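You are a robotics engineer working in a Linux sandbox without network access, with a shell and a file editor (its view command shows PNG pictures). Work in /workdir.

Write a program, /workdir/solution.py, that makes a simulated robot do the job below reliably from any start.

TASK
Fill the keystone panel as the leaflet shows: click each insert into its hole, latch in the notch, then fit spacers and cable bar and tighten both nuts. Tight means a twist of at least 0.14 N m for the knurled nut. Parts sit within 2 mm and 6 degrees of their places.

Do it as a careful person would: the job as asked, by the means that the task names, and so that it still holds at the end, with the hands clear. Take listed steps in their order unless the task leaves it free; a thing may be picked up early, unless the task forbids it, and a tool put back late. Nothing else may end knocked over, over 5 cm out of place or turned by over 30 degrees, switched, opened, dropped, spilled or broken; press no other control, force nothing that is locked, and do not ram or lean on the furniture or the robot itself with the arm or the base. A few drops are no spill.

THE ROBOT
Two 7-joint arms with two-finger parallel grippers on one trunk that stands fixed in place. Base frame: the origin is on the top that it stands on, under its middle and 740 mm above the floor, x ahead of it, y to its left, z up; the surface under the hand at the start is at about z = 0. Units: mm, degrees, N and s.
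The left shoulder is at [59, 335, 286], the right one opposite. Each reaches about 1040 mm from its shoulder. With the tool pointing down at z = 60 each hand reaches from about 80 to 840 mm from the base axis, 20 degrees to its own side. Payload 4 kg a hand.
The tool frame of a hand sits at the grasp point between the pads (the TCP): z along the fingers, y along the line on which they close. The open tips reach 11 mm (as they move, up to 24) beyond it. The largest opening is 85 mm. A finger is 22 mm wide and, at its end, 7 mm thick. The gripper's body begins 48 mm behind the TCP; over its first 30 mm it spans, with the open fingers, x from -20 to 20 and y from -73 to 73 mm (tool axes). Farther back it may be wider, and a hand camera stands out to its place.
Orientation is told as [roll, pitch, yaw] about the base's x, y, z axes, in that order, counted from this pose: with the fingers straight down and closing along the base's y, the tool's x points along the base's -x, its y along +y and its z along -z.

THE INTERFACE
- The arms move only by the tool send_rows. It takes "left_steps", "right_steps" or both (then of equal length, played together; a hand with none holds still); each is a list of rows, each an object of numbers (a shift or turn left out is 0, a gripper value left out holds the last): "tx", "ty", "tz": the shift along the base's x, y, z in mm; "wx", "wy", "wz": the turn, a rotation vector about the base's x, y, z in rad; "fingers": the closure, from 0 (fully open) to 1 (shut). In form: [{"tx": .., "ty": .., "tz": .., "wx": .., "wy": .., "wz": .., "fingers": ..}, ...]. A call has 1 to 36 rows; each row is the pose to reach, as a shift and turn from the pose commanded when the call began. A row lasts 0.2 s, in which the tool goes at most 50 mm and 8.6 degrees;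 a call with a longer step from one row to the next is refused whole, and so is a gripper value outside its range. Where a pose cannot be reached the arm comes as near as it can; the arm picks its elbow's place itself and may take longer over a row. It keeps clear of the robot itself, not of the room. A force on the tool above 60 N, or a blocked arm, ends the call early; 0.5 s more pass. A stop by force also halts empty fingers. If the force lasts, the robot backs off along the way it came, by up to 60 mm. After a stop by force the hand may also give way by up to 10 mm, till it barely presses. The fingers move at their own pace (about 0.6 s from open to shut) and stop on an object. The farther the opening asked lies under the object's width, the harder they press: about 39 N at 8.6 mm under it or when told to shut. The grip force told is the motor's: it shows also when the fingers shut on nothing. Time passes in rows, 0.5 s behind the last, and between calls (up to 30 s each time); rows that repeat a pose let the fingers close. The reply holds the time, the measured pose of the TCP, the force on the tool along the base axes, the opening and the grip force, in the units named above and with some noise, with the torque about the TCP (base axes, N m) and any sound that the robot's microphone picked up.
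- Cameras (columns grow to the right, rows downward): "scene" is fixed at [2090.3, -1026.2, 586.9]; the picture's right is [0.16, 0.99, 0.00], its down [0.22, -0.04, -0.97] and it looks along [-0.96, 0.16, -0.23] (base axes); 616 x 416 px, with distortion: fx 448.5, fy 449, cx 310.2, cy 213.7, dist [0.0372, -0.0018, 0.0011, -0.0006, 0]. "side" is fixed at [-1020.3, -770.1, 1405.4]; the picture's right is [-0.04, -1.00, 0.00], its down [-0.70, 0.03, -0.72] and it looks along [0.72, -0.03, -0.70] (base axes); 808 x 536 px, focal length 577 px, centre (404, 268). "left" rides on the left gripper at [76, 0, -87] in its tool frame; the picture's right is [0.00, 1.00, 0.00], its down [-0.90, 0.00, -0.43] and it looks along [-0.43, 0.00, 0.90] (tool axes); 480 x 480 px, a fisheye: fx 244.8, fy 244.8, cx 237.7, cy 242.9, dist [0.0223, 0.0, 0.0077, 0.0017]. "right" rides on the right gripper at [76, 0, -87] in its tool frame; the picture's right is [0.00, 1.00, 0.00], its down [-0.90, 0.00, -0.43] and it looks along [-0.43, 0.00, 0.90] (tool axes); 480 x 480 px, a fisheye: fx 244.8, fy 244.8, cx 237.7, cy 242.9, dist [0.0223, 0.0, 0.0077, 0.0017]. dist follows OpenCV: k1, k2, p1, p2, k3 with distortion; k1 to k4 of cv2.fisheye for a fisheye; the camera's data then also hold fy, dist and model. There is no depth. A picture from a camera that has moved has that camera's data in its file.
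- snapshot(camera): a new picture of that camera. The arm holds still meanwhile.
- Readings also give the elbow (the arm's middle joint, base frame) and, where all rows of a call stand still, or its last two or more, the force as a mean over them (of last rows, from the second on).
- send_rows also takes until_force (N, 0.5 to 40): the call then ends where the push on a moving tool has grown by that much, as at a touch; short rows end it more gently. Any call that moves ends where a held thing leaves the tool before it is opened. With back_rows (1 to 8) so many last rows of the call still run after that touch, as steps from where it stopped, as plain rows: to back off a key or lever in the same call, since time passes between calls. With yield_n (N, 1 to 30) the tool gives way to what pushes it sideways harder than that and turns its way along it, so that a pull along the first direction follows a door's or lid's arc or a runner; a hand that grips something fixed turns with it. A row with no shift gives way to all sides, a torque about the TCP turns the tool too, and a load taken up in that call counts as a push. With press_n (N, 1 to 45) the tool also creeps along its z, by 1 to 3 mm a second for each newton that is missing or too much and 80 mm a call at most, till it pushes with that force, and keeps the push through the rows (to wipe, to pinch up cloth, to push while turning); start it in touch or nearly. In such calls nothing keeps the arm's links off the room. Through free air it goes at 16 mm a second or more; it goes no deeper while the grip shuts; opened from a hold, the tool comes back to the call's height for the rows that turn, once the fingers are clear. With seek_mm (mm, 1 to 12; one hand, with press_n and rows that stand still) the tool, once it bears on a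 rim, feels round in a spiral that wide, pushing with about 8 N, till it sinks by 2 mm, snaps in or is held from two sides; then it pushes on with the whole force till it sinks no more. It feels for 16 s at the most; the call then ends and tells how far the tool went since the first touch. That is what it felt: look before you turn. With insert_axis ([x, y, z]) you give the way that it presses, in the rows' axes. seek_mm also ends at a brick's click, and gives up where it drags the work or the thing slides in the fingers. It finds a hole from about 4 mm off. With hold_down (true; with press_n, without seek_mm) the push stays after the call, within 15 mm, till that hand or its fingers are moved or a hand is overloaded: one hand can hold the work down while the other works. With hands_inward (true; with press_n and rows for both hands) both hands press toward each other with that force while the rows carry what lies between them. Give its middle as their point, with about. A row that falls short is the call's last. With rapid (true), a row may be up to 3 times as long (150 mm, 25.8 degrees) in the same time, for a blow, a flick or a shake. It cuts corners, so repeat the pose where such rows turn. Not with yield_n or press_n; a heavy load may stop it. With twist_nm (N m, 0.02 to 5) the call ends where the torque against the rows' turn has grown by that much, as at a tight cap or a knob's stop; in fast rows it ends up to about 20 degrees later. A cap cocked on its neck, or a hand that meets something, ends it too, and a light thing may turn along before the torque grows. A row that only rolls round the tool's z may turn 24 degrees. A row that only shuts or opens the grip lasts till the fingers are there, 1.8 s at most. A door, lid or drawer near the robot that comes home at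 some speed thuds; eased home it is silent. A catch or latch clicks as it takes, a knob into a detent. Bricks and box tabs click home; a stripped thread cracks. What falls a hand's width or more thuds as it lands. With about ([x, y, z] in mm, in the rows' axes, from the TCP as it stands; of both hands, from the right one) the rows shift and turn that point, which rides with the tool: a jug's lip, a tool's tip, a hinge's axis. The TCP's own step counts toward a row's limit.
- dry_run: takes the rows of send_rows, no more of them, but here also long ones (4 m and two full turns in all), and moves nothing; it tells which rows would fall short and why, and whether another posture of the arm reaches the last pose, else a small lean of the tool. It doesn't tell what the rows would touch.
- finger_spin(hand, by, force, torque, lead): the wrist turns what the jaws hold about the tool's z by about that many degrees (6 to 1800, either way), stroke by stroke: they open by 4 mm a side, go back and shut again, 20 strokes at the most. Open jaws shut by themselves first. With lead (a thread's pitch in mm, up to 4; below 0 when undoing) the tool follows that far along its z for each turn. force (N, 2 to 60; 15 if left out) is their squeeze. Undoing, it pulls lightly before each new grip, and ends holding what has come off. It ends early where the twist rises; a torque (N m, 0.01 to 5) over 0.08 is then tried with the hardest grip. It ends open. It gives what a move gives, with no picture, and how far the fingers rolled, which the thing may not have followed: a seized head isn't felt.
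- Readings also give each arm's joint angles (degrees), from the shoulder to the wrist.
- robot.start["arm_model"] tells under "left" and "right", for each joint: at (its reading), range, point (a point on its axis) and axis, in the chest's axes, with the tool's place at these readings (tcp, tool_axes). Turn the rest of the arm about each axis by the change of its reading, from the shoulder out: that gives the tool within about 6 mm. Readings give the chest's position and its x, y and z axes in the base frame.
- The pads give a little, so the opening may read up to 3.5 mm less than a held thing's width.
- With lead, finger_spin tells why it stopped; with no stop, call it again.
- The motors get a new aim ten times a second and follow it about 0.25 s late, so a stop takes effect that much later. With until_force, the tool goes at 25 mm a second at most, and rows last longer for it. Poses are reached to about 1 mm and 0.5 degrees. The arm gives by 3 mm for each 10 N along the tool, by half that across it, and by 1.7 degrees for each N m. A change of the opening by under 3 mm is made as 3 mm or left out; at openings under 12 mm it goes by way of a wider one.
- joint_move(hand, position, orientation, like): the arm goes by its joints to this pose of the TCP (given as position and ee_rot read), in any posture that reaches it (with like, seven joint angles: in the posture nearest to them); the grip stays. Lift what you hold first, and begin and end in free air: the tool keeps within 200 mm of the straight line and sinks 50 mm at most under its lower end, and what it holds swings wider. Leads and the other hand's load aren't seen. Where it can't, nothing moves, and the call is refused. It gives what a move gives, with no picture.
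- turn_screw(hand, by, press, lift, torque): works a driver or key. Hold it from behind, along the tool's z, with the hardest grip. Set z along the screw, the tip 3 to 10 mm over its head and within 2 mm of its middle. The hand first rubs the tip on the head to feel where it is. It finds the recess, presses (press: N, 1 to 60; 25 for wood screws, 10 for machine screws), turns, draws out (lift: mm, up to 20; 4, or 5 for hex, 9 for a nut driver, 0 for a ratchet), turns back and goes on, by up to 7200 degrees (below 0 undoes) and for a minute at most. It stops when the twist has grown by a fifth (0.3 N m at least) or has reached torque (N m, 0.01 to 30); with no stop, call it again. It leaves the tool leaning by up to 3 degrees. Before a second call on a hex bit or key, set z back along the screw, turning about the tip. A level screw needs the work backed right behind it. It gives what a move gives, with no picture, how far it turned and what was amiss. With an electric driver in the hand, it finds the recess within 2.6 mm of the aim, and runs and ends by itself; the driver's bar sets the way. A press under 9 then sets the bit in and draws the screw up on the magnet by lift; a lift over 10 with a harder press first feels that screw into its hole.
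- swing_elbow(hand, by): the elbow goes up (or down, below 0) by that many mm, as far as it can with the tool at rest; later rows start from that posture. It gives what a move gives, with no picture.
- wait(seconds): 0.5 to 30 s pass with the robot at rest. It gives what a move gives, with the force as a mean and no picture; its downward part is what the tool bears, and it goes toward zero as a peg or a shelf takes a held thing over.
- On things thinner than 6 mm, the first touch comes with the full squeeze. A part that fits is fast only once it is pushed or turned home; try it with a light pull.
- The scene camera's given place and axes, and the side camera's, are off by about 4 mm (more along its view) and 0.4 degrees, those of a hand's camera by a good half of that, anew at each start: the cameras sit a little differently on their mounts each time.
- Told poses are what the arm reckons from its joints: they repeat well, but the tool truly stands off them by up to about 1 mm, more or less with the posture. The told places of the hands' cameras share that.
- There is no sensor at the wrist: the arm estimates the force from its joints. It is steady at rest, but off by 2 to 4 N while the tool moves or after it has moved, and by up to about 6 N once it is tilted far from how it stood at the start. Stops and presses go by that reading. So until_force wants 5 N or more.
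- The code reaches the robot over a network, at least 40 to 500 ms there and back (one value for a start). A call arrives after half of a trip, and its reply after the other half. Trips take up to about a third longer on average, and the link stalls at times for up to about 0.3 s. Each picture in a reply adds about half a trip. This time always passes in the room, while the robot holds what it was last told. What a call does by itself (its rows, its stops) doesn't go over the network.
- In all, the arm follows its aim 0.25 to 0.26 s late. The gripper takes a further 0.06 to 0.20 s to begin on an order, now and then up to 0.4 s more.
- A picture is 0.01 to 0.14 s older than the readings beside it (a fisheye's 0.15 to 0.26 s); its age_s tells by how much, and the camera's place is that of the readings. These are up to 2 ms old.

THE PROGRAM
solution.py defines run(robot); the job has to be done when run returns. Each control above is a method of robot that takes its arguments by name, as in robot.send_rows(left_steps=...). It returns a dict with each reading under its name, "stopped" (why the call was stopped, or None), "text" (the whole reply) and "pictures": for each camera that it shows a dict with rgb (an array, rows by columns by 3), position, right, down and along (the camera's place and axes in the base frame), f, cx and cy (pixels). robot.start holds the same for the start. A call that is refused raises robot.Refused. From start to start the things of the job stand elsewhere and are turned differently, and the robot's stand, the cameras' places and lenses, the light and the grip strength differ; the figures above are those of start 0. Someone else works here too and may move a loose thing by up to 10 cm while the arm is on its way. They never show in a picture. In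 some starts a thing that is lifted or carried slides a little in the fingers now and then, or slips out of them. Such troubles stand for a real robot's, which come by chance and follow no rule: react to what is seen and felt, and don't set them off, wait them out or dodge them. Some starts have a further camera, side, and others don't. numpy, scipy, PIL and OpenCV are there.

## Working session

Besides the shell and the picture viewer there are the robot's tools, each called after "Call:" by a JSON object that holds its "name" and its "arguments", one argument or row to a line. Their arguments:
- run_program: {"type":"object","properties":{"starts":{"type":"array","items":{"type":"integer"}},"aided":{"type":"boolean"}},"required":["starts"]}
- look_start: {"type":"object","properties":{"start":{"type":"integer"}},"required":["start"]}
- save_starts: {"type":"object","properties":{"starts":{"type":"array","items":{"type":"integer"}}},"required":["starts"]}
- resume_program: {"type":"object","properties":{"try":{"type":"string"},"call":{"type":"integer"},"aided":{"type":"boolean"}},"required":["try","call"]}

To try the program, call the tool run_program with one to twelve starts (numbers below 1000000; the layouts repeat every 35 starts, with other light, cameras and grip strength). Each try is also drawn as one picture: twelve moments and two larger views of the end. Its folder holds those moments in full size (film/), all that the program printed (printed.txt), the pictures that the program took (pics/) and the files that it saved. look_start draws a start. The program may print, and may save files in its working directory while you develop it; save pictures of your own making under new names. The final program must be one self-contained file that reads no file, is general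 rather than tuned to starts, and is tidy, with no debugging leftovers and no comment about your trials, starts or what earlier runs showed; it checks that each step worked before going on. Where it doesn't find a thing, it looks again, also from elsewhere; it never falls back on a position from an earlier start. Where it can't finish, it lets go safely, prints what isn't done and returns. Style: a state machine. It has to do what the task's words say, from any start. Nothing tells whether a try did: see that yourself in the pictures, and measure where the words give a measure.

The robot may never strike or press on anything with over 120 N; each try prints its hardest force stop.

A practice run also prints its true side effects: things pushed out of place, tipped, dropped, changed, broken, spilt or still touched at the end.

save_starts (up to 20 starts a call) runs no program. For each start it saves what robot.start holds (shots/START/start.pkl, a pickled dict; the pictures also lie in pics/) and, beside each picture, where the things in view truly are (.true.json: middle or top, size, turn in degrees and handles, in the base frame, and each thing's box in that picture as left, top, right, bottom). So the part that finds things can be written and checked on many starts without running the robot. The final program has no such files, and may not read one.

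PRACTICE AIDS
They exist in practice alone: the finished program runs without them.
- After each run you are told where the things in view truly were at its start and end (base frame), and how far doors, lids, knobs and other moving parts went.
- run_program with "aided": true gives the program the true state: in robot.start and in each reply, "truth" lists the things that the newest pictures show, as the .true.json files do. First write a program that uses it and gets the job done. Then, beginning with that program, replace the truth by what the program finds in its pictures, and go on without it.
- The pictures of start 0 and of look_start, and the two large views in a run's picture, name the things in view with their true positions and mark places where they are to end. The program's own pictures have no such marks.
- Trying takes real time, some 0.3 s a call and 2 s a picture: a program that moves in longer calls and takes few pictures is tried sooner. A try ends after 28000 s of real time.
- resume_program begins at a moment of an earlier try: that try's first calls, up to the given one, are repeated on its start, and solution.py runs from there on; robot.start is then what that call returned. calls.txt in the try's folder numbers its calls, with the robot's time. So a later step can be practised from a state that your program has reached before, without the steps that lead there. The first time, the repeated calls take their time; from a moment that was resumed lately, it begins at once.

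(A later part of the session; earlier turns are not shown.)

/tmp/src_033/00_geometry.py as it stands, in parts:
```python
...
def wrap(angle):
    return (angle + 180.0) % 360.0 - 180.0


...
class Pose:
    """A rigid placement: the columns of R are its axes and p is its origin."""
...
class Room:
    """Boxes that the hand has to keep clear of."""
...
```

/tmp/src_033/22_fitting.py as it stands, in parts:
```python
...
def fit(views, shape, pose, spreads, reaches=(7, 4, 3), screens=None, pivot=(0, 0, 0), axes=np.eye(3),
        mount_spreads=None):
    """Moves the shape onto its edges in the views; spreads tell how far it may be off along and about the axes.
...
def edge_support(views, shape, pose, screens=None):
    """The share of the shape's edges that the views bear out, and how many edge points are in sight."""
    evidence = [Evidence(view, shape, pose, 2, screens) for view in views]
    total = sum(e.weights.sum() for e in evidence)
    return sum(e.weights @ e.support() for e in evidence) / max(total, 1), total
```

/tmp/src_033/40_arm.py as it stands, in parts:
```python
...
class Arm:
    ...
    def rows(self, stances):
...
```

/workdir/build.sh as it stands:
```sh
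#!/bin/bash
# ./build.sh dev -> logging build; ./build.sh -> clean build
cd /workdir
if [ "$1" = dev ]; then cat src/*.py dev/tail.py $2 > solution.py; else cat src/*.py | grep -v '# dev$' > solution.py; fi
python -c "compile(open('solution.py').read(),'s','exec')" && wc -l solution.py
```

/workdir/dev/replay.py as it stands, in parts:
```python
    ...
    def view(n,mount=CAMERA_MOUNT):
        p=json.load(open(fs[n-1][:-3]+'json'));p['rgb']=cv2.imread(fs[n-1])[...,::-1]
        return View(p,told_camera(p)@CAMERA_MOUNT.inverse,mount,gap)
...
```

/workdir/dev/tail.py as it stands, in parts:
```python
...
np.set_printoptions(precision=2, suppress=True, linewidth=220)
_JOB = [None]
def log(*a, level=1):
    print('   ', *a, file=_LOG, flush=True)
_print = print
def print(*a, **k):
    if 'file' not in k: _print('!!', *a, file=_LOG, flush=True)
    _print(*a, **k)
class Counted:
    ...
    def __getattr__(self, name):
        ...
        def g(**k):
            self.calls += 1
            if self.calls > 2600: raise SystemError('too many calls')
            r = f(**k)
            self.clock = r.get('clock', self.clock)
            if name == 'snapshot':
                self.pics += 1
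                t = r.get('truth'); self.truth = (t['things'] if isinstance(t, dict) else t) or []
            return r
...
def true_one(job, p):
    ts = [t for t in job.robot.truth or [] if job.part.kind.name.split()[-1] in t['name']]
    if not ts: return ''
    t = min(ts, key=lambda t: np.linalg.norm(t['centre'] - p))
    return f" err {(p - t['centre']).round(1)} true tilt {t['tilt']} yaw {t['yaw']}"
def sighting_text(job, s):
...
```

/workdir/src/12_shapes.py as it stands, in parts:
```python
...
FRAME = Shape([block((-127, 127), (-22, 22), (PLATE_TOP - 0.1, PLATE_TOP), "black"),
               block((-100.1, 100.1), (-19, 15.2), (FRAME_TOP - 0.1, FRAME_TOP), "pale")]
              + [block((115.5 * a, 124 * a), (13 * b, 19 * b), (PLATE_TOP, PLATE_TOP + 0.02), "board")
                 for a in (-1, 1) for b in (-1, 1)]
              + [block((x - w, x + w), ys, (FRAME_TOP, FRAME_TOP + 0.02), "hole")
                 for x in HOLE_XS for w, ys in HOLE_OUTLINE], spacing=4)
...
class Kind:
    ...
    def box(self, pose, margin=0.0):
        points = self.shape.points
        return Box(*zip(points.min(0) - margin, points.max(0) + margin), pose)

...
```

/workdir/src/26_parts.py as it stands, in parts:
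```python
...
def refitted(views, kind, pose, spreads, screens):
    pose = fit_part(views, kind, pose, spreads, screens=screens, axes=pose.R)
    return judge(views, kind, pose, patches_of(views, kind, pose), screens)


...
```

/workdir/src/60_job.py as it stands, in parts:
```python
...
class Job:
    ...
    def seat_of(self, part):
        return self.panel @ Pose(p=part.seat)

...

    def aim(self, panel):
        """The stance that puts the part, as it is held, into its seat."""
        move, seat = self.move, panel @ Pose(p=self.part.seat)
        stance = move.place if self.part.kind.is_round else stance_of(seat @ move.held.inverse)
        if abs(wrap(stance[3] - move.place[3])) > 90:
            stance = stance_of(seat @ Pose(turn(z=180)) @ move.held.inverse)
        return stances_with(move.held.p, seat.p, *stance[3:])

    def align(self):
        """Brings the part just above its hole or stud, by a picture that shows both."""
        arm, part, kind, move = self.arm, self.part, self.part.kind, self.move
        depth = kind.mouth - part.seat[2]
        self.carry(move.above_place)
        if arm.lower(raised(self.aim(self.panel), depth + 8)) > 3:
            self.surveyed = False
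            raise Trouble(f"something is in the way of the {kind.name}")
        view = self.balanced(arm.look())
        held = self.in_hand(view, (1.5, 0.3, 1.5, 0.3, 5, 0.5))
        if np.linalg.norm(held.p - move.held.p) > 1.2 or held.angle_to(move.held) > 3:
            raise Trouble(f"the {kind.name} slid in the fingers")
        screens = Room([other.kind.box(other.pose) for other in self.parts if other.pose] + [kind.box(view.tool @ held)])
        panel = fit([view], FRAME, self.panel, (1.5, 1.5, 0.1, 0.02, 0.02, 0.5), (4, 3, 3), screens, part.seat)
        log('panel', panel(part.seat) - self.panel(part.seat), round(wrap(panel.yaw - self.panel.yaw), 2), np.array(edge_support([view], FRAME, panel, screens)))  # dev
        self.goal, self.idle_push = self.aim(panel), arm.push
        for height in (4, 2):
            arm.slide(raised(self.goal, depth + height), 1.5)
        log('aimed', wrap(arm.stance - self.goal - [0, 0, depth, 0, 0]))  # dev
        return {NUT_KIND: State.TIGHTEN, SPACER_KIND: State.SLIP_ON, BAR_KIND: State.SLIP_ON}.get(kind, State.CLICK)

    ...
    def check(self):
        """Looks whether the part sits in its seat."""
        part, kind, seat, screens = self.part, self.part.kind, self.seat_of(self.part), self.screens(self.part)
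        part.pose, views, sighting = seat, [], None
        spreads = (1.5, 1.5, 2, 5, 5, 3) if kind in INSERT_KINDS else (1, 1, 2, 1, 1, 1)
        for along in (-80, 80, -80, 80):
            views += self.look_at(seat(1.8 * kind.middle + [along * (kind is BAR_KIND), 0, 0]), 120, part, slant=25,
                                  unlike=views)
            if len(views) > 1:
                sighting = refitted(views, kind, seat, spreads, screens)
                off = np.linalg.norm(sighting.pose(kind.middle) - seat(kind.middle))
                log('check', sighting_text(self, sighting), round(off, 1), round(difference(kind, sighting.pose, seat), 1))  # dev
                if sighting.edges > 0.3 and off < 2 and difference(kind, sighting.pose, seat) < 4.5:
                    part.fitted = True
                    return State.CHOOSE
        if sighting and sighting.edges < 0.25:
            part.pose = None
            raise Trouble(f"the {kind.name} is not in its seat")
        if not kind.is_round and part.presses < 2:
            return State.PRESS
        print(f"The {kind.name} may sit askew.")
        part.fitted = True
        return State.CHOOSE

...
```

```bash
cd /workdir; cat inj.sh dev/inject.py; grep -h coa /tmp/s_0*.txt | cut -c1-110 | grep -v "^15[35]"; grep -E "^(CHECK|SURVEY)" runs/033_start153/log.txt | head -14 | cut -c1-44; grep -E "^(CHECK|SURVEY)" runs/033_start155/log.txt | head -16 | cut -c1-44;  grep -A8 -E "^CHECK nut" runs/033_start157/log.txt | grep "check" | cut -c1-100; grep -B12 "may sit" runs/033_start157/log.txt | cut -c1-150
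```

```text
#!/bin/bash
# ./inj.sh N "[('bar',0.5)]"
cd /workdir; (echo "FITTED_N, DROPS = $1, $2"; echo "MOST_MOVES, MOST_SETBACKS = 40, ${3:-30}"; cat dev/inject.py) > /tmp/inj.py; ./build.sh dev /tmp/inj.py

# fault injection (practice only): FITTED_N parts are in place already; DROPS = [(kind name, share of the way)]
_fp = Job.find_panel
def _find_panel(self):
    _JOB[0] = self
    self.panel, s = Pose(p=(470, -100, 0)), State.SURVEY
    for part in self.parts[:FITTED_N]: part.fitted, part.pose = True, self.seat_of(part)
    return s
Job.find_panel = _find_panel
_follow = Arm.follow
def _drop_follow(self, way, room):
    job = _JOB[0]
    if self.load and DROPS and DROPS[0][0] in job.part.kind.name and (job.move.outcome == 0 or not isinstance(DROPS[0][1], tuple)):
        share = DROPS.pop(0)[1]
        if isinstance(share, tuple):
            _follow(self, way, room)
            goal = way[-1].copy(); goal[:3] += job.panel.R @ share
            _follow(self, subdivided([self.stance, goal], 8, 5), room)
        else:
            _follow(self, way[:max(1, int(share * len(way)))], room)
        log('DROP at', job.panel.inverse(self.tool.p).round())
        self.set_gap(self.gap + 6); self.set_gap(0)
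        raise Trouble('injected slip')
    _follow(self, way, room)
Arm.follow = _drop_follow
_run = run
def run(robot):
    robot.start.update(robot.wait(seconds=0.5))
    robot.start['pictures'] = {side: robot.snapshot(camera=side)['pictures'][side] for side in SHOULDERS}
    _run(robot)
SURVEY  call 9 pic 1 t 14.4 cpu 3 right J[-2
SURVEY blanking insert call 141 pic 31 t 189
SURVEY blue jack call 228 pic 50 t 302.6 cpu
CHECK blue jack call 327 pic 70 t 440.8 cpu 
SURVEY green jack call 389 pic 81 t 518.3 cp
CHECK green jack call 454 pic 97 t 594.0 cpu
SURVEY yellow jack call 485 pic 104 t 627.2 
CHECK yellow jack call 575 pic 124 t 746.2 c
SURVEY coax coupler call 606 pic 131 t 779.5
SURVEY orange jack call 749 pic 164 t 957.3 
SURVEY orange jack call 853 pic 192 t 1080.3
SURVEY orange jack call 1003 pic 225 t 1270.
SURVEY red jack call 1120 pic 254 t 1418.8 c
CHECK red jack call 1216 pic 280 t 1528.6 cp
SURVEY  call 12 pic 1 t 26.2 cpu 3 right J[1
SURVEY green jack call 79 pic 22 t 118.8 cpu
SURVEY green jack call 164 pic 41 t 243.8 cp
CHECK green jack call 283 pic 65 t 421.4 cpu
SURVEY orange jack call 346 pic 76 t 517.9 c
SURVEY blue jack call 436 pic 95 t 659.4 cpu
CHECK blue jack call 561 pic 119 t 855.0 cpu
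SURVEY yellow jack call 592 pic 126 t 891.8 
CHECK yellow jack call 715 pic 150 t 1081.3 
SURVEY coax coupler call 746 pic 157 t 1118.
CHECK orange jack call 897 pic 191 t 1339.0 
SURVEY red jack call 980 pic 206 t 1461.3 cp
SURVEY red jack call 1135 pic 239 t 1694.0 c
SURVEY red jack call 1228 pic 264 t 1820.4 c
SURVEY purple jack call 1343 pic 293 t 1986.
CHECK purple jack call 1468 pic 323 t 2165.1
    check [-111.9    0.1   69.7] tilt 0 yaw -0 e 0.59 f 0.18 lead inf err [0.1 0.6 0.7] true tilt 0 
ALIGN spacer call 1664 pic 338 t 2447.7 cpu 161 right J[ 38  51  35  75 -30  64 -14]
    in hand d [-0.11 -0.08 -0.01] rot [ 0.   -0.27  0.  ] e [ 0.6 25.6] err [0.5 0.7 0.1] true tilt 1 yaw 173.0
    panel [ 1.01  1.33 -0.  ] -0.27 [ 0.47 88.  ]
    aimed [ 0.49 -0.4   2.27 -0.05  0.2 ]
SLIP_ON spacer call 1671 pic 339 t 2455.7 cpu 161 right J[ 42  48  36  75 -28  65 -19]
    entered 5.7 0.4 [-0.41  0.1 ]
    down -0.0 1.8
CHECK spacer call 1676 pic 339 t 2465.4 cpu 161 right J[ 42  49  35  75 -29  64 -19]
    check [112.9   1.9  35.6] tilt 0 yaw -0 e 0.64 f -0.08 lead inf err [-0.1  1.4 -0.4] true tilt 0 yaw 174.0 2.1 0.2
    elbow 37 [ 67.  51.  44.  93. -29.  43. -46.] [ 54.  46.  22.  92.  -2.  39. -68.] None
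    check [112.9   1.8  35.7] tilt 0 yaw -0 e 0.64 f -0.05 lead inf err [-0.   1.4 -0.3] true tilt 0 yaw 174.0 2.1 0.2
    check [112.9   1.9  36. ] tilt 0 yaw -0 e 0.61 f -0.03 lead inf err [-0.1  1.4  0. ] true tilt 0 yaw 174.0 2.1 0.2
!! The spacer may sit askew.
```

```bash
cd /workdir; python - <<'E'
def sub(f,a,b,n=1):
    s=open(f).read(); assert s.count(a)>=1,(f,a); open(f,'w').write(s.replace(a,b) if n==0 else s.replace(a,b,n))
f='src/60_job.py'
sub(f,'''        screens = Room([other.kind.box(other.pose) for other in self.parts if other.pose] + [kind.box(view.tool @ held)])
        panel = fit([view], FRAME, self.panel, (1.5, 1.5, 0.1, 0.02, 0.02, 0.5), (4, 3, 3), screens, part.seat)
        log('panel', panel(part.seat) - self.panel(part.seat), round(wrap(panel.yaw - self.panel.yaw), 2), np.array(edge_support([view], FRAME, panel, screens)))  # dev
        self.goal, self.idle_push = self.aim(panel), arm.push
''','''        self.goal, self.idle_push = self.aim(self.seat_in([view], [kind.box(view.tool @ held)])), arm.push
''')
sub(f,'''self.aim(self.panel), depth + 8''','''self.aim(self.seat_of(part)), depth + 8''')
sub(f,'''    def aim(self, panel):
        """The stance that puts the part, as it is held, into its seat."""
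        move, seat = self.move, panel @ Pose(p=self.part.seat)
''','''    def seat_in(self, views, screens=()):
        """Where the views show the part's seat; the panel has some play in its holder."""
        screens = Room([*screens, *(part.kind.box(part.pose) for part in self.parts if part.pose)])
        panel = fit(views, FRAME, self.panel, (1.5, 1.5, 0.1, 0.02, 0.02, 0.5), (4, 3, 3), screens, self.part.seat)
        log('panel', panel(self.part.seat) - self.panel(self.part.seat), round(wrap(panel.yaw - self.panel.yaw), 2), np.array(edge_support(views, FRAME, panel, screens)))  # dev
        return panel @ Pose(p=self.part.seat)

    def aim(self, seat):
        """The stance that puts the part, as it is held, into the seat."""
        move = self.move
''')
sub(f,'''                sighting = refitted(views, kind, seat, spreads, screens)
''','''                seat = self.seat_in(views)
                sighting = refitted(views, kind, seat, spreads, screens)
''')
E
./inj.sh 3 "[]"
```

```text
2206 solution.py
```

Call:
{"name": "resume_program", "arguments": {
  "try": "033_start153",
  "call": 606
}}

```text
start 153: the program ran to its end; ended at 2035 s after 739 calls; force stops 0; side effects: none; picture: runs/034_start153/film.png
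truly, at the start (base frame, mm): bar spacer middle [548.0, -9.0, 34.0], turned 67.0 degrees; bar spacer middle [796.0, -88.0, 20.0], turned 126.0 degrees; cable bar middle [470.0, 36.0, 26.0], turned 0.0 degrees; panel jack middle [745.0, 21.0, 23.0], turned -6.0 degrees; panel jack middle [198.0, -158.0, 10.0], turned -67.0 degrees; panel jack middle [330.0, -26.0, 31.0], turned 12.0 degrees; coax coupler middle [498.0, -26.0, 31.0], turned -5.0 degrees; panel jack middle [253.0, -79.0, 23.0], turned -10.0 degrees; panel jack middle [418.0, -198.0, 9.0], turned -149.0 degrees; panel jack middle [289.0, 33.0, 23.0], turned 42.0 degrees; blanking insert middle [397.0, -52.0, 23.0], turned 145.0 degrees; knurled nut middle [633.0, 10.0, 22.0], turned 14.0 degrees; knurled nut middle [552.0, -174.0, 8.0], turned 131.0 degrees; keystone panel leaflet middle [463.0, 191.0, 133.0], turned -5.0 degrees; keystone panel middle [470.0, -100.0, 41.0], turned 0.0 degrees; panel work board middle [470.0, -38.0, 14.0], turned 0.0 degrees
truly, at the end (base frame, mm): bar spacer middle [358.0, -100.0, 36.0], turned 67.0 degrees; bar spacer middle [582.0, -100.0, 36.0], turned 126.0 degrees; cable bar middle [470.0, -101.0, 59.0], turned 0.0 degrees; panel jack middle [386.0, -100.0, 32.0], turned 0.0 degrees; panel jack middle [410.0, -100.0, 32.0], turned 0.0 degrees; panel jack middle [434.0, -100.0, 32.0], turned 0.0 degrees; coax coupler middle [458.0, -100.0, 32.0], turned 0.0 degrees; panel jack middle [482.0, -100.0, 32.0], turned 0.0 degrees; panel jack middle [506.0, -100.0, 32.0], turned 0.0 degrees; panel jack middle [530.0, -100.0, 32.0], turned 0.0 degrees; blanking insert middle [554.0, -101.0, 26.0], turned 0.0 degrees; knurled nut middle [582.0, -100.0, 69.0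], turned -4.0 degrees; knurled nut middle [358.0, -100.0, 69.0], turned 122.0 degrees; panel work board middle [470.0, -38.0, 14.0], turned 0.0 degrees; keystone panel middle [470.0, -100.0, 41.0], turned 0.0 degrees; keystone panel leaflet middle [463.0, 191.0, 133.0], turned -5.0 degrees
CLICK: the coax coupler does not click in
The panel is filled and both nuts are tight.
calls 736 pics 139 t 2035.0 cpu 53
```

```bash
cd /workdir; grep -v "claim\|found\|elbow" runs/034_start153/log.txt | sed -n 4,62p | cut -c1-150; grep -E "^ +check" runs/034_start153/log.txt | awk '{print $(NF-1),$NF}' | tr '\n' ';'
```

```text
    calibrated right 7 [ 470.18 -100.42    0.02] 0.14 [ 4.19 -1.39 -4.97] (np.float64(0.5408102839236909), np.float64(1914.0))
    bar [ -0. 136.  26.] 0.0 0.59 1.19
    survey 10 [('coa', (7, -1, 32)), ('ora', (-217, 22, 23)), ('red', (-52, -99, 8)), ('pur', (-181, 134, 23)), ('bla', (158, 81, 25)), ('spa', (78, 9
CHOOSE  call 58 pic 17 t 837.7 cpu 14 right J[ 16  22 -33 123  -5  37  92]
LOCATE coax coupler call 58 pic 17 t 837.7 cpu 14 right J[ 16  22 -33 123  -5  37  92]
    sighting [ 7.1 -0.5 32.3] tilt 90 yaw -56 e 0.44 f 0.43 lead 66
PLAN coax coupler call 67 pic 20 t 858.2 cpu 15 right J[30 43 12 94 -4 54 28]
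    move right out 1 pick [ 485. -101.   52.  180.  -35.] place [370. -23.  39. 180.  55.] w 20 o 34 c 6.0
PICK coax coupler call 70 pic 20 t 864.2 cpu 16 right J[ 27  62  16  58 -23  97 -11]
    last look [-0.   -0.1  -0.15] 0.31 0.49
    grip 19.9 20.0 [ 0.33 -0.2   0.12]
SET_DOWN coax coupler call 76 pic 21 t 870.6 cpu 16 right J[ 27  62  15  58 -22  96 -11]
    set down 1.1 0.7
LOCATE coax coupler call 83 pic 21 t 885.5 cpu 16 right J[  46   61  -47  131  103   93 -171]
    sighting [-79.4  78.7  31.3] tilt 0 yaw -0 e 0.55 f 1.21 lead 179
PLAN coax coupler call 93 pic 24 t 899.1 cpu 17 right J[ 29  43 -33 104  28  54 -16]
    move right out 0 pick [391. -22.  50. 180.   0.] place [ 458. -100.   51.  180.    0.] w 20 o 32 c 0.4
PICK coax coupler call 96 pic 24 t 904.5 cpu 18 right J[ 31  36 -18 102  16  44 -57]
    last look [ 0.01 -0.1   0.04] 1.15 0.58
    grip 19.9 20 [ 0.16 -0.15 -0.6 ]
    in hand d [-0.39 -0.12  0.  ] rot [-0.01 -0.14  0.02] e [ 0.42 71.4 ]
ALIGN coax coupler call 103 pic 26 t 912.3 cpu 18 right J[ 31  36 -18 102  15  44 -57]
    in hand d [-0.24 -0.    0.35] rot [-0.01 -0.1   0.01] e [ 0.44 71.4 ]
    panel [ 0.7  -0.38 -0.01] -0.03 [  0.6 241. ]
    aimed [-0.25  0.25  1.52 -0.23  0.06]
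CLICK coax coupler call 110 pic 27 t 919.7 cpu 18 right J[ 18  40 -18 102  18  40 -46]
    entered 2.3 5.5 [-0.45  0.85]
    pushed 6.7 16.1 
    pushed 6.6 26.4 
    pushed 6.5 34.3 
    pushed 2.5 39.6 
!! CLICK: the coax coupler does not click in
RECOVER coax coupler call 115 pic 27 t 927.5 cpu 18 right J[ 18  41 -17 103  18  39 -46]
SET_DOWN coax coupler call 119 pic 27 t 932.1 cpu 18 right J[ 17  37 -19 101  16  44 -44]
    set down -0.2 0.6
LOCATE coax coupler call 125 pic 27 t 940.8 cpu 18 right J[ 30  35 -18 102  15  45 -56]
    sighting [-80.4  78.6  31.4] tilt 0 yaw 0 e 0.49 f 1.19 lead 182
PLAN coax coupler call 134 pic 30 t 948.8 cpu 19 right J[ 26  43 -36 107  35  54  -6]
    move right out 0 pick [390. -22.  51. 180.   0.] place [ 458. -100.   51.  180.    0.] w 20 o 32 c 0.4
PICK coax coupler call 137 pic 30 t 954.0 cpu 19 right J[ 30  37 -20 102  17  44 -57]
    last look [-0.02 -0.07  0.1 ] 1.13 0.56
    grip 19.9 20 [ 0.23  0.11 -0.09]
    in hand d [-0.03 -0.08  0.  ] rot [-0.01 -0.16 -0.  ] e [ 0.45 73.4 ]
ALIGN coax coupler call 144 pic 32 t 961.6 cpu 19 right J[ 30  36 -19 102  16  44 -57]
    in hand d [-0.18 -0.03  0.37] rot [-0.01 -0.07 -0.  ] e [ 0.52 73.4 ]
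    panel [ 0.31 -0.22 -0.  ] -0.04 [  0.57 246.  ]
    aimed [ 0.35 -0.16  1.99  0.21  0.04]
CLICK coax coupler call 151 pic 33 t 968.8 cpu 19 right J[ 17  40 -19 102  20  41 -47]
    entered 6.6 -1.5 [-0.15  0.14]
    pushed 1.4 15.9 
    pushed 0.7 26.2 snap
CHECK coax coupler call 159 pic 33 t 979.3 cpu 19 right J[ 16  38 -20 102  18  44 -46]
    panel [ 0.1  -0.23 -0.07] 0.02 [  0.51 603.  ]
    check [-11.8  -0.2  32.2] tilt 1 yaw 0 e 0.46 f 0.51 lead inf 0.3 1.0
CHOOSE coax coupler call 165 pic 35 t 984.9 cpu 19 right J[ 23  35  -9 108 -11  35 -96]
LOCATE orange jack call 165 pic 35 t 984.9 cpu 19 right J[ 23  35  -9 108 -11  35 -96]
    sighting [-217.2   22.    22.3] tilt 90 yaw 9 e 0.53 f 1.33 lead 189
PLAN orange jack call 175 pic 38 t 995.7 cpu 20 right J[ 49  33 -22 125  26  51  -1]
    move right out 2 pick [253. -73.  43. 269. -15.] place [473. -18.  43. 240. -15.] w 34 o 46 c 2.3
0.3 1.0;0.2 2.3;0.3 2.3;0.4 2.7;0.6 3.2;0.4 0.2;0.8 0.5;0.7 0.1;0.5 0.2;0.5 0.4;
```

```bash
cd /workdir; python - <<'E'
import glob,re,collections
H=collections.Counter();odd=[]
for f in sorted(glob.glob('runs/0[23][0-9]_start*/log.txt')):
    T=open(f).read()
    for m in re.finditer(r'^(CLICK|SLIP_ON) (.*?) call.*\n((?:    .*\n|!!.*\n)*)',T,re.M):
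        e=re.findall(r'entered (\S+) (\S+) \[(.*?)\]',m.group(3))
        if not e: continue
        d=float(e[-1][0]); H[(m.group(1),round(d))]+=1
        if d<4.6 or '!!' in m.group(3) or len(e)>1: odd.append((f[5:17],m.group(2)[:10],re.sub(r'\s+',' ',m.group(3))[:170]))
print(sorted(H.items()))
for o in odd[-26:]: print(*o)
E
```

```text
[(('CLICK', -2), 1), (('CLICK', 2), 34), (('CLICK', 3), 72), (('CLICK', 4), 15), (('CLICK', 5), 2), (('CLICK', 6), 26), (('CLICK', 7), 5), (('SLIP_ON', 5), 6), (('SLIP_ON', 6), 42), (('SLIP_ON', 7), 3)]
033_start157 red jack  entered 3.7 6.6 [-0.59 -0.06] pushed -0.2 12.3 snap 
033_start157 purple jac  entered 2.7 5.9 [-0.05 0.29] pushed 4.5 16.6 pushed 0.5 24.6 pushed -1.8 33.9 snap 
033_start158 red jack  entered 4.1 4.1 [-0.12 0.07] pushed -0.2 15.6 snap 
033_start158 blue jack  entered 2.9 4.1 [0. 0.15] pushed 3.4 14.3 pushed -0.3 25.9 snap 
033_start158 green jack  entered 2.5 0.1 [-0.62 0.21] pushed 4.9 15.5 pushed -0.2 25.2 snap 
033_start158 yellow jac  entered 3.3 5.5 [-0.48 0.41] pushed 1.0 11.8 snap 
033_start158 orange jac  entered 2.5 -0.4 [-0.23 0.41] pushed 5.4 17.0 pushed 0.4 17.8 snap 
033_start158 purple jac  entered 3.5 5.3 [-0.27 0.65] pushed -0.2 16.1 snap 
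033_start159 blue jack  entered 2.4 0.1 [0.01 0.09] pushed 3.3 13.7 pushed 0.4 27.1 snap 
033_start159 green jack  entered 2.9 0.4 [0.34 0.09] pushed 3.8 16.8 pushed -0.4 26.1 snap 
033_start159 yellow jac  entered 2.8 4.6 [-0.11 0.82] pushed 0.2 10.9 snap 
033_start159 coax coupl  entered 1.8 0.9 [ 0.03 -0.28] entered 1.6 1.2 [0.33 0.22] sought 7.2 [ 0.43 -0.18] stopped in row 3 (right hand): it sank and bears again, or is held from two sides; the
033_start159 orange jac  entered 3.2 6.9 [0.08 0.18] pushed 0.1 13.7 snap 
033_start159 red jack  entered 3.1 5.5 [-0.52 0.41] pushed -0.6 11.8 snap 
033_start159 purple jac  entered 2.7 1.5 [-0.18 0.16] pushed 3.5 14.5 pushed -0.4 26.5 snap 
033_start160 blue jack  entered 3.0 6.5 [-0.25 0.31] pushed 0.2 15.1 snap 
033_start160 green jack  entered 3.2 5.6 [ 0.58 -0.22] pushed 0.4 13.7 snap 
033_start160 yellow jac  entered 2.5 8.8 [ 0.18 -0.09] pushed 1.4 12.9 snap 
033_start160 orange jac  entered 2.5 5.9 [0.23 0.08] pushed 4.3 16.1 pushed 0.2 27.6 snap 
033_start160 red jack  entered 2.7 7.0 [-0.09 0.25] pushed 3.9 16.9 pushed 0.7 26.3 snap 
033_start160 purple jac  entered 2.2 6.6 [ 0.79 -0.01] pushed 1.1 11.9 snap 
034_start153 coax coupl  entered 2.3 5.5 [-0.45 0.85] pushed 6.7 16.1 pushed 6.6 26.4 pushed 6.5 34.3 pushed 2.5 39.6 !! CLICK: the coax coupler does not click in 
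034_start153 orange jac  entered 3.5 3.6 [-0.21 0.05] pushed 0.4 13.5 snap 
034_start153 red jack  entered 3.0 5.9 [-0.2 0. ] pushed 4.0 16.2 pushed -0.4 25.8 snap 
034_start153 purple jac  entered 3.2 7.2 [-0.71 -0.24] pushed 3.4 14.8 pushed -0.3 26.2 snap 
034_start153 blanking i  entered 2.8 5.2 [ 0.41 -0.01] pushed -0.0 15.3 snap 
```

```bash
cd /workdir; ./inj.sh 12 "[]" 12
```

```text
2206 solution.py
```

Call:
{"name": "resume_program", "arguments": {
  "try": "033_start157",
  "call": 2236
}}

```text
start 157: the program ran to its end; ended at 3638 s after 101 calls; force stops 0; side effects: none; picture: runs/035_start157/film.png
truly, at the start (base frame, mm): bar spacer middle [329.0, -152.0, 20.0], turned 15.0 degrees; bar spacer middle [631.0, -174.0, 20.0], turned 154.0 degrees; cable bar middle [470.0, 36.0, 26.0], turned 0.0 degrees; panel jack middle [712.0, -203.0, 9.0], turned -2.0 degrees; panel jack middle [298.0, -190.0, 9.0], turned 135.0 degrees; panel jack middle [330.0, -26.0, 31.0], turned 12.0 degrees; coax coupler middle [498.0, -26.0, 31.0], turned -5.0 degrees; panel jack middle [145.0, -46.0, 9.0], turned -95.0 degrees; panel jack middle [638.0, -76.0, 23.0], turned -165.0 degrees; panel jack middle [726.0, -7.0, 23.0], turned -113.0 degrees; blanking insert middle [294.0, 12.0, 23.0], turned 173.0 degrees; knurled nut middle [807.0, -12.0, 8.0], turned 175.0 degrees; knurled nut middle [669.0, -31.0, 22.0], turned -115.0 degrees; keystone panel leaflet middle [462.0, 186.0, 133.0], turned 3.0 degrees; panel work board middle [470.0, -38.0, 14.0], turned 0.0 degrees; keystone panel middle [470.0, -100.0, 41.0], turned 0.0 degrees
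truly, at the end (base frame, mm): bar spacer middle [358.0, -99.0, 36.0], turned 172.0 degrees; bar spacer middle [582.0, -99.0, 36.0], turned 174.0 degrees; cable bar middle [471.0, -99.0, 59.0], turned 0.0 degrees; panel jack middle [386.0, -100.0, 32.0], turned 0.0 degrees; panel jack middle [410.0, -100.0, 32.0], turned 0.0 degrees; panel jack middle [434.0, -100.0, 32.0], turned 0.0 degrees; coax coupler middle [458.0, -100.0, 32.0], turned 0.0 degrees; panel jack middle [482.0, -100.0, 32.0], turned 0.0 degrees; panel jack middle [506.0, -100.0, 32.0], turned 0.0 degrees; panel jack middle [530.0, -100.0, 33.0], turned 0.0 degrees; blanking insert middle [554.0, -100.0, 26.0], turned 0.0 degrees; knurled nut middle [358.0, -99.0, 69.0], turned -136.0 degrees; knurled nut middle [582.0, -99.0, 69.0], turned 164.0 degrees; keystone panel middle [470.0, -99.0, 41.0], turned 0.0 degrees; panel work board middle [470.0, -38.0, 14.0], turned 0.0 degrees; keystone panel leaflet middle [462.0, 186.0, 133.0], turned 3.0 degrees
The panel is filled and both nuts are tight.
calls 98 pics 25 t 3638.2 cpu 7
```

```bash
cd /workdir; grep -v "claim\|found\|elbow" runs/035_start157/log.txt | sed -n 4,62p | cut -c1-150
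```

```text
    calibrated right 7 [469.92 -98.58  -0.1 ] -0.21 [-1.48  0.52 -1.05] (np.float64(0.43865512872810425), np.float64(1174.0))
    survey 10 [('nut', (112, 0, 74))]
CHOOSE  call 58 pic 17 t 3412.3 cpu 6 right J[ 72  17  -3 118   1  45 -76]
LOCATE nut call 58 pic 17 t 3412.3 cpu 6 right J[ 72  17  -3 118   1  45 -76]
    sighting [110.8   0.2  74.4] tilt 3 yaw -0 e 0.60 f 0.54 lead 358
PLAN nut call 67 pic 20 t 3423.5 cpu 6 right J[ 67  52  31  88   8  45 -98]
    move right out 0 pick [581. -99.  96. 210.   0.] place [582. -99.  91. 210.   0.] w 20 o 32 c 0.0
PICK nut call 70 pic 20 t 3430.3 cpu 6 right J[ 18  45 -11  74   8  61   0]
    last look [ 0.2  -0.22 -0.09] 0.25 0.34
    grip 20.0 20 [ 0.84 -0.62  0.01]
    in hand d [-0.17  0.37 -0.  ] rot [ 0.01  0.03 -0.  ] e [ 0.68 41.8 ]
ALIGN nut call 77 pic 22 t 3438.5 cpu 6 right J[ 18  45 -10  74   9  62   0]
    in hand d [ 0.14 -0.02  0.11] rot [ 0.    1.58 -0.  ] e [ 0.68 41.8 ]
    panel [-0.99 -0.8   0.01] -0.1 [ 0.47 55.  ]
    aimed [0.54 0.58 6.48 0.11 0.1 ]
TIGHTEN nut call 84 pic 23 t 3446.5 cpu 7 right J[ 18  47 -10  75   9  59   0]
    nut on 12.6 0.6 [0.64 0.58]
    spin 9.9 920.0 30.4 None  [ 0.   -0.13  0.02]
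    spin 1.7 900.0 29.6 None  [ 0.23 -0.18  0.02]
    spin 1.1 363.0 29.6 the twist at the wrist rose to the torque asked for  [ 0.    0.16 -0.14]
CHECK nut call 91 pic 23 t 3630.3 cpu 7 right J[ 24  44   0  74   0  62 -24]
    panel [-0.19  0.22 -0.05] 0.13 [  0.44 257.  ]
    check [111.   -0.2  69.3] tilt 0 yaw -0 e 0.61 f 0.40 lead inf 1.0 0.2
CHOOSE nut call 97 pic 25 t 3634.9 cpu 7 right J[ 22  36   0  98   0  46 -22]
LEAVE nut call 97 pic 25 t 3634.9 cpu 7 right J[ 22  36   0  98   0  46 -22]
!! The panel is filled and both nuts are tight.
```

```bash
cd /workdir; cat src/40_arm.py | sed -n 150,436p; tail -22 runs/035_start157/calls.txt | cut -c1-200 | head -14
```

```text
    if headroom(stance) > 9:
        return stance
    asides = [stance + np.r_[turn(z=bearing) @ [50, 0, 15], 0, 0] for bearing in range(0, 360, 30)]
    return max((aside for aside in asides if Posture(hand.side, aside).passable(2)
                and hand.clearance(room, subdivided([stance, aside], 10, 5)).min() > needed), key=headroom, default=stance)


def ways(hand, room, start, goal, wound):
    """Yields clear ways up, across and down between two stances, the lowest first. The wrist never winds past its stop."""
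    side, goal = hand.side, goal.copy()
    goal[3] = start[3] + winding(side, goal) - wound + heading(wrist_of(side, goal)) - heading(wrist_of(side, start))
    needed = min(8.0, hand.clearance(room, [start, goal]).min() - 0.5)
    first, last = (doorway(hand, room, stance, needed) for stance in (start, goal))
    from_awkward = not Posture(side, start).passable(2)
    for least_lean, radii in ((2, (290, 380, 480)), (-25, (230, 190))):
        for height, course in itertools.product((0, 85, 105, 125, 150, 190, 250, 330), courses(side, first, last, radii)):
            course = raised(course, np.maximum(height - course[:, 2], 0))
            way = subdivided([start, first, *course, last, goal], 12, 5)
            if Posture(side, way[from_awkward * len(way) // 2:]).passable(least_lean).all() \
                    and hand.clearance(room, course, 5).min() > 8 \
                    and hand.clearance(room, subdivided(course, 12, 5)).min() > 8 \
                    and hand.clearance(room, way).min() > needed:
                yield way


def polar(side, stance, wound):
    """A stance as the wrist's bearing, radius and height from the shoulder, the winding and the tilt."""
    wrist = wrist_of(side, stance)
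    return np.array([heading(wrist), np.hypot(*wrist[:2]), wrist[2], wound, stance[4]])


def from_polar(side, nodes):
    bearing, radius, height, wound, tilt = nodes.T
    wrists = np.c_[radius * np.cos(np.radians(bearing)), radius * np.sin(np.radians(bearing)), height]
    return stances_with(-HAND_LENGTH * UP, SHOULDERS[side] + wrists, bearing + 180 + wound, tilt)


def detours(hand, room, start, goal, wound, seed=0):
    """Yields clear ways between two stances over a map of places round the shoulder, the shortest first."""
    side, needed = hand.side, min(8.0, hand.clearance(room, [start, goal]).min() - 0.5)
    ends = np.array([polar(side, start, wound), polar(side, goal, winding(side, goal))])
    random, spans = np.random.default_rng(seed), np.vstack([ends, ends * [1, 1, 1, 0.5, 0]])
    nodes = random.uniform(spans.min(0) - [15, 0, 0, 25, 10], spans.max(0) + [15, 0, 0, 25, 10], (500, 5))
    nodes[:, 1:3] = random.uniform((180, 60), (660, 450), (500, 2))
    nodes = np.vstack([ends + [0, 0, 40, 0, 0], ends + [0, -60, 60, 0, 0], ends + [0, 0, 90, 0, 0], nodes])
    stances = from_polar(side, nodes)
    nodes = np.vstack([ends, nodes[Posture(side, stances).passable(-25) & (hand.clearance(room, stances, 3) > 16)][:90]])
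    steps = np.abs(nodes[:, None] - nodes) / [1.2, 12, 12, 5, 2.5]
    ease = 1 + np.minimum(strain(side, from_polar(side, nodes)), 4) / 2
    lengths = (np.linalg.norm(steps, axis=-1) + 4) * (ease[:, None] + ease)

    def stretch(a, b):
        return from_polar(side, np.linspace(nodes[a], nodes[b], int(steps[a, b].max()) + 2))

    @cache
    def is_clear(a, b):
        way = stretch(a, b)
        away = np.linalg.norm(way[:, None, :3] - [start[:3], goal[:3]], axis=-1).min(1)
        return np.all(Posture(side, way).passable(-25) | (away < 80)) \
            and all(np.all(hand.clearance(room, way, thinning) > np.minimum(needed + away / 8, 12)) for thinning in (7, 1))

    for _ in range(300):
        path, onward = [0], dijkstra(lengths, indices=1, return_predecessors=True)[1]
        while path[-1] != 1:
            if onward[path[-1]] < 0:
                return
            path.append(onward[path[-1]])
        edges = list(zip(path, path[1:]))
        blocked = next((edge for edge in edges if not is_clear(*sorted(edge))), None)
        if blocked is None:
            yield np.vstack([stretch(*edge) for edge in edges])
            blocked = max(edges, key=lambda edge: lengths[edge])
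        lengths[blocked] = lengths[blocked[::-1]] = np.inf


class Arm:
    """One arm with its gripper and camera."""

    def __init__(self, robot, side):
        self.robot, self.side, self.reply = robot, side, robot.start
        self.mount, self.load, self.sounds = CAMERA_MOUNT, [], ""
        self.panel = None       # the panel's pose as this arm reckons it, once its camera is calibrated
        self.camera_offset = told_camera(robot.start["pictures"][side]).p - self.tool(CAMERA_MOUNT.p)

    def reading(self, name):
        return np.asarray(self.reply[f"{self.side}_{name}"], float)

    @property
    def tool(self):
        return Pose(turn(*self.reading("ee_rot")) @ FINGERS_DOWN, self.reading("position"))

    @property
    def stance(self):
        return stance_of(self.tool)

    @property
    def gap(self):
        return float(self.reading("finger_gap"))

    @property
    def push(self):
        return float(self.reading("ft_force")[2])

    @property
    def hand(self):
        return Hand(self.side, self.gap, self.load)

    @property
    def wound(self):
        """The present winding; the joints tell on which side of half a turn it lies."""
        joints = self.reading("joint angles")
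        rolled = (joints[4] + joints[6]) * MIRROR[self.side]
        return rolled + wrap(winding(self.side, self.stance) - rolled)

    @property
    def twisted(self):
        """Whether the shoulder or the wrist has flipped over."""
        joints, bearing = self.reading("joint angles"), heading(wrist_of(self.side, self.stance))
        return abs(wrap(joints[0] - bearing * MIRROR[self.side])) > 75 or joints[5] < 0

    def look(self):
        picture = self.robot.snapshot(camera=self.side)["pictures"][self.side]
        tool = told_camera(picture) @ CAMERA_MOUNT.inverse
        return View(picture, Pose(tool.R, tool.p - self.camera_offset), self.mount, self.gap)

    def rows(self, stances):
        tool = self.tool
        turns = Rotation.from_matrix(tool_axes(stances) @ tool.R.T).as_rotvec()
        for last, this in zip(turns, turns[1:]):
            axis = unit(this)
            this += axis * 2 * np.pi * np.round((last - this) @ axis / (2 * np.pi))
        return [dict(zip(("tx", "ty", "tz", "wx", "wy", "wz"), map(float, row)))
                for row in np.hstack([stances[:, :3] - tool.p, turns])]

    def note(self, reply):
        """Keeps a reply and tells why its call was stopped, if it was."""
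        self.reply = reply
        self.sounds += str(reply.get("heard") or "")
        return reply["stopped"]

    def send(self, rows, **options):
        return self.note(self.robot.send_rows(**{f"{self.side}_steps": rows}, **options))

    def set_gap(self, gap):
        self.send([{"fingers": float(np.clip(1 - gap / OPEN_GAP, 0, 1))}])

    def reaches(self, way):
        """Asks the robot whether the arm can follow the way from where it is."""
        way = subdivided(unwound([self.stance, way]), 120, 20)
        way = way[np.unique(np.linspace(len(way) - 1, 0, 36).round().astype(int))]
        try:
            text = self.robot.dry_run(**{f"{self.side}_steps": self.rows(way)})["text"]
        except self.robot.Refused as refusal:  # dev
            log('dry run refused', refusal)  # dev
            return False  # dev
        except self.robot.Refused:
            return False
        if "short" in text: log('dry', self.side, way[-1].round(), self.reading("joint angles"), text[:260])  # dev
        return "short" not in text

    def way_to(self, goal, room, onward=(), gap=None, maps=1):
        """A clear way to the stance that the arm can follow, along with what comes after it, or None."""
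        task = Hand(self.side, self.gap if gap is None else gap, self.load), room, self.stance, goal, self.wound
        sources = [ways(*task)] + [detours(*task, seed) for seed in range(maps)]
        options = (way for source in sources for way in itertools.islice(source, 2))
        return next((way for way in options if self.reaches(np.vstack([way, *onward]))), None)

    def follow(self, way, room):
        """Goes along a way through free air, the slower the nearer things are, and comes to rest at its end."""
        points = unwound([self.stance, way])
        steps = np.diff(points, axis=0)
        pace = np.clip(self.hand.clearance(room, way, 3) / 20, 0.35, 0.7 if self.load else 1.0)
        effort = np.r_[0, np.cumsum(np.maximum(np.linalg.norm(steps[:, :3], axis=1) / 40,
                                               np.linalg.norm(steps[:, 3:], axis=1) / 7.5) / pace + 1e-9)]
        marks = np.linspace(0, effort[-1], int(np.ceil(effort[-1])) + 1)
        stances = np.column_stack([np.interp(marks, effort, column) for column in points.T])
        for part in np.array_split(np.arange(1, len(marks)), int(np.ceil(len(marks) / 21))):
            if self.send(self.rows(stances[[part[0] - 1, *part, part[-1]]])):
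                raise Trouble(f"the {self.side} arm was stopped: {self.reply['stopped']}")
            lag = np.linalg.norm(self.tool.p - stances[part[-1], :3]), self.tool.angle_to(tool_pose(stances[part[-1]]))
            if lag[0] > 2 or lag[1] > 1: log('lag', np.round(lag, 1), self.reading("joint angles"), self.reply['text'][-200:].replace(chr(10), ' '))  # dev
            if lag[0] > 5 or lag[1] > 3:
                raise Trouble(f"the {self.side} arm fell short of its aim")
            self.raise_elbow()
            if part[-1] < len(marks) - 1 and not self.reaches(stances[part[-1]:]):
                raise Trouble(f"the {self.side} arm cannot go on")

    def raise_elbow(self):
        """Swings the elbow back up where the arm has let it drift aside."""
        sag = Posture(self.side, self.stance).elbow[2] + SHOULDERS[self.side][2] - self.reading("elbow")[2]
        if sag > 30:
            before = self.reading("joint angles")  # dev
            self.note(self.robot.swing_elbow(hand=self.side, by=float(min(sag, 400))))
            log('elbow', round(sag), before.round(), self.reading("joint angles").round(), self.reply['stopped'])  # dev

    def go(self, goal, room):
        way = self.way_to(goal, room, maps=6)
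        if way is None:
            raise Trouble(f"the {self.side} arm has no clear way")
        self.follow(way, room)

    def slide(self, goal, step=8.0, **options):
        """Goes straight to a stance nearby and tells why it was stopped, if it was."""
        line = unwound([self.stance, goal])
        step = max(step, np.linalg.norm((line[1] - line[0])[:3]) / 35)
        return self.send(self.rows(subdivided(line, step, 4)), **options)

    def lower(self, goal, force=9.0):
        """Goes down to a stance unless it meets something, and tells how far above it the tool stays."""
        idle_push = self.push
        for height, step in ((4, 5), (0, 1.5)):
            while (before := self.stance[2]) > goal[2] + height + 1:
                if not self.slide(raised(goal, height), step, until_force=force):
                    break
                if before - self.stance[2] < 2 or self.push - idle_push > force / 2:
                    return self.stance[2] - goal[2]
        return self.stance[2] - goal[2]

    def lift(self, by):
        if self.slide(raised(self.stance, by)):
            raise Trouble(f"the {self.side} arm was stopped as it rose: {self.reply['stopped']}")

    def ease(self, idle_push):
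        """Takes back the tool's push."""
        for _ in range(6):
            if self.push - idle_push > 5:
                self.send([{"tz": GIVE * (self.push - idle_push - 2)}])

    def aloft(self, bearing, height):
        """A stance at that bearing from the shoulder and that height over it, in which the arm is at ease."""
        place = SHOULDERS[self.side] + turn(z=bearing) @ [450, 0, height]
        return np.r_[place, bearing + 180 + np.clip(self.wound, -110, 110), 0]

    def park(self, room):
        """Swings the arm out to its own side."""
        self.untwist(room)
        self.go(self.aloft(PARKING[self.side], 25), room)

    def untwist(self, room):
        if self.twisted:
            self.straighten(room)

    def straighten(self, room):
        """Goes by the joints, high above the table, into the posture with the elbow up."""
        way = self.way_to(self.aloft(np.clip(heading(wrist_of(self.side, self.stance)), -60, 60), 70), room)
        if way is None:
            self.lift(max(340 - self.stance[2], 10))
        else:
            self.follow(way, room)
        bearing = -15 * MIRROR[self.side]
        goal = self.aloft(bearing, 70)
        like = [-15, 25, 0, 75, 0, 80, winding(self.side, goal) * MIRROR[self.side]]
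        if self.note(self.robot.joint_move(hand=self.side, position=goal[:3].tolist(),
                                           orientation=[0, 0, float(wrap(goal[3]))], like=list(map(float, like)))):
            raise Trouble(f"the {self.side} arm was stopped: {self.reply['stopped']}")
        log('straightened', self.reading("joint angles"))  # dev

    def look_at(self, target, room, screens, distance, slant=0.0, unlike=(), wound=None):
        """Takes a picture of the target, or gives None.

        It is taken from about that distance and that angle to the vertical, from another side than the
        views that it is to be unlike, and with about that winding.
        """
        yaw, tilt, up, aside, far = grid(np.arange(0, 360, 15), (-25, -12, 0, 15, 30, 45), (-2, -16, -30),
                                         (-28, -14, 0, 14, 28), distance * np.array([0.85, 1, 1.2, 1.5, 2])).T
        sights = unit(np.column_stack([np.tan(np.radians(aside)), np.tan(np.radians(up)), np.ones(len(up))]))
        stances = stances_with(self.mount.p, target, yaw, tilt)
        backward = -np.einsum("nij,nj->ni", tool_axes(stances), sights @ self.mount.R.T)
        stances[:, :3] += backward * far[:, None]
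        turning = np.abs(winding(self.side, stances) - (self.wound if wound is None else wound))
        cost = strain(self.side, stances) + ((angle_between(backward, UP) - slant) / 11) ** 2 \
            + 5 * np.abs(np.log(far / distance)) + (np.hypot(up, aside) / 50) ** 2 \
            + turning / (70 if wound is None else 20) + np.abs(tilt - self.stance[4]) / 70
        for view in unlike:
            cost += (np.maximum(50 - angle_between(backward, view.camera.p - target), 0) / 16) ** 2
        cost += 30 * screens.hide(target + 5 * UP, target + backward * far[:, None])
        order, hand, failures = np.argsort(cost)[:np.isfinite(cost).sum()], self.hand, 0
        for batch in np.array_split(order, len(order) // 40 + 1) if len(order) else ():
            for stance in stances[batch][hand.clearance(room, stances[batch], 7) > 14]:
                way = self.way_to(stance, room)
                if way is not None:
                    self.follow(way, room)
                    return self.look()
                failures += 1
                if failures > 12:
                    return None
        return None
2316 3438.5 s send_rows
2317 3438.8 s dry_run
2318 3440.1 s send_rows
2319 3441.7 s send_rows
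2320 3443.1 s send_rows
2321 3443.4 s snapshot
2322 3444.9 s send_rows
2323 3446.5 s send_rows
2324 3448.6 s send_rows
2325 3509.2 s finger_spin
2326 3510.2 s send_rows
2327 3580.5 s finger_spin
2328 3581.5 s send_rows
2329 3628.5 s finger_spin
```

```bash
cd /workdir; python - <<'E'
def sub(f,a,b,n=1):
    s=open(f).read(); assert s.count(a)>=1,(f,a); open(f,'w').write(s.replace(a,b) if n==0 else s.replace(a,b,n))
sub('dev/tail.py','''            self.clock = r.get''','''            if name not in ('dry_run', 'snapshot'):
                side = k.get('hand') or ('left' if 'left_steps' in k else 'right'); rows = k.get(side + '_steps') or [{}]
                _print(self.calls, name, side, len(rows), {a: round(b, 2) for a, b in rows[-1].items() if abs(b) > .02}, {a: b for a, b in k.items() if 'steps' not in a},
                       r[side + '_position'], r[side + '_ft_force'], r[side + '_finger_gap'], r['stopped'], r.get('heard') or '', file=_DETAIL, flush=True)
            self.clock = r.get''')
sub('dev/tail.py','''_JOB = [None]''','''_JOB = [None]
_DETAIL = open('detail.txt', 'w')''')
sub('dev/tail.py','''    return f" err {(p - t['centre']).round(1)} true tilt {t['tilt']} yaw {t['yaw']}"''','''    return f" err {(p - t['centre']).round(1)} true tilt {t.get('tilt')} yaw {t.get('yaw')}"''')
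sub('dev/tail.py','''in t['name']]''','''in t['name'] and 'centre' in t]''')
E
./inj.sh 12 "[]" 12; grep -h -B1 -A1 "^TIGHTEN" runs/0[23]*/log.txt | grep -E "aimed|nut on" | awk '/aimed/{a=$0} /nut on/{gsub(/[\[\]]/,"",a); split(a,x," "); printf "%s/%s/%s ", x[4],$3,$4}'
```

```text
2211 solution.py
2.64/5.4/-0.2 2.54/5.1/4.1 1.46/5.5/1.2 1.98/4.8/3.9 1.95/5.2/2.8 2.37/5.1/3.5 2.52/4.9/0.8 1.38/5.3/2.8 2.07/5.6/4.2 1.79/5.5/3.9 1.57/3.8/-0.4 1.83/5.1/1.1 1.29/5.5/4.0 2.42/4.9/3.1 1.79/5.5/4.2 1.78/5.5/2.4 1.56/4.7/2.9 2.65/5.3/-1.3 2.38/5.2/5.1 2.01/4.9/-0.1 2.14/5.0/1.8 2.11/5.2/0.0 1.79/5.3/2.5 2.21/5.3/3.7 2.27/4.9/1.5 2.34/4.7/2.5 2.33/5.3/0.8 2.59/5.2/0.2 3.15/5.2/4.6 1.05/5.8/0.2 1.64/5.2/3.1 2.91/6.1/-0.8 1.65/5.0/3.3 1.77/5.1/2.3 2.46/5.6/3.5 6.48/12.6/0.6 
```

Call:
{"name": "resume_program", "arguments": {
  "try": "033_start157",
  "call": 2236
}}

```text
start 157: the program ran to its end; ended at 4066 s after 410 calls; force stops 0; side effects: none; picture: runs/036_start157/film.png
truly, at the start (base frame, mm): bar spacer middle [329.0, -152.0, 20.0], turned 15.0 degrees; bar spacer middle [631.0, -174.0, 20.0], turned 154.0 degrees; cable bar middle [470.0, 36.0, 26.0], turned 0.0 degrees; panel jack middle [712.0, -203.0, 9.0], turned -2.0 degrees; panel jack middle [298.0, -190.0, 9.0], turned 135.0 degrees; panel jack middle [330.0, -26.0, 31.0], turned 12.0 degrees; coax coupler middle [498.0, -26.0, 31.0], turned -5.0 degrees; panel jack middle [145.0, -46.0, 9.0], turned -95.0 degrees; panel jack middle [638.0, -76.0, 23.0], turned -165.0 degrees; panel jack middle [726.0, -7.0, 23.0], turned -113.0 degrees; blanking insert middle [294.0, 12.0, 23.0], turned 173.0 degrees; knurled nut middle [807.0, -12.0, 8.0], turned 175.0 degrees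; knurled nut middle [669.0, -31.0, 22.0], turned -115.0 degrees; keystone panel leaflet middle [462.0, 186.0, 133.0], turned 3.0 degrees; panel work board middle [470.0, -38.0, 14.0], turned 0.0 degrees; keystone panel middle [470.0, -100.0, 41.0], turned 0.0 degrees
truly, at the end (base frame, mm): bar spacer middle [582.0, -100.0, 36.0], turned 174.0 degrees; cable bar middle [471.0, -100.0, 59.0], turned 0.0 degrees; panel jack middle [386.0, -100.0, 32.0], turned 0.0 degrees; panel jack middle [410.0, -100.0, 32.0], turned 0.0 degrees; panel jack middle [434.0, -100.0, 32.0], turned 0.0 degrees; coax coupler middle [458.0, -100.0, 32.0], turned 0.0 degrees; panel jack middle [482.0, -100.0, 32.0], turned 0.0 degrees; panel jack middle [506.0, -100.0, 32.0], turned 0.0 degrees; panel jack middle [530.0, -100.0, 33.0], turned 0.0 degrees; blanking insert middle [554.0, -100.0, 26.0], turned 0.0 degrees; knurled nut middle [358.0, -100.0, 69.0], turned -134.0 degrees; knurled nut middle [582.0, -100.0, 69.0], turned -42.0 degrees; keystone panel middle [470.0, -100.0, 41.0], turned 0.0 degrees; panel work board middle [470.0, -38.0, 14.0], turned 0.0 degrees; keystone panel leaflet middle [462.0, 186.0, 133.0], turned 3.0 degrees
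ALIGN: the nut slid in the fingers
PICK: the nut has moved
PICK: the nut has moved
CHECK: the nut is not in its seat
The panel is filled and both nuts are tight.
calls 407 pics 102 t 4066.1 cpu 30
```

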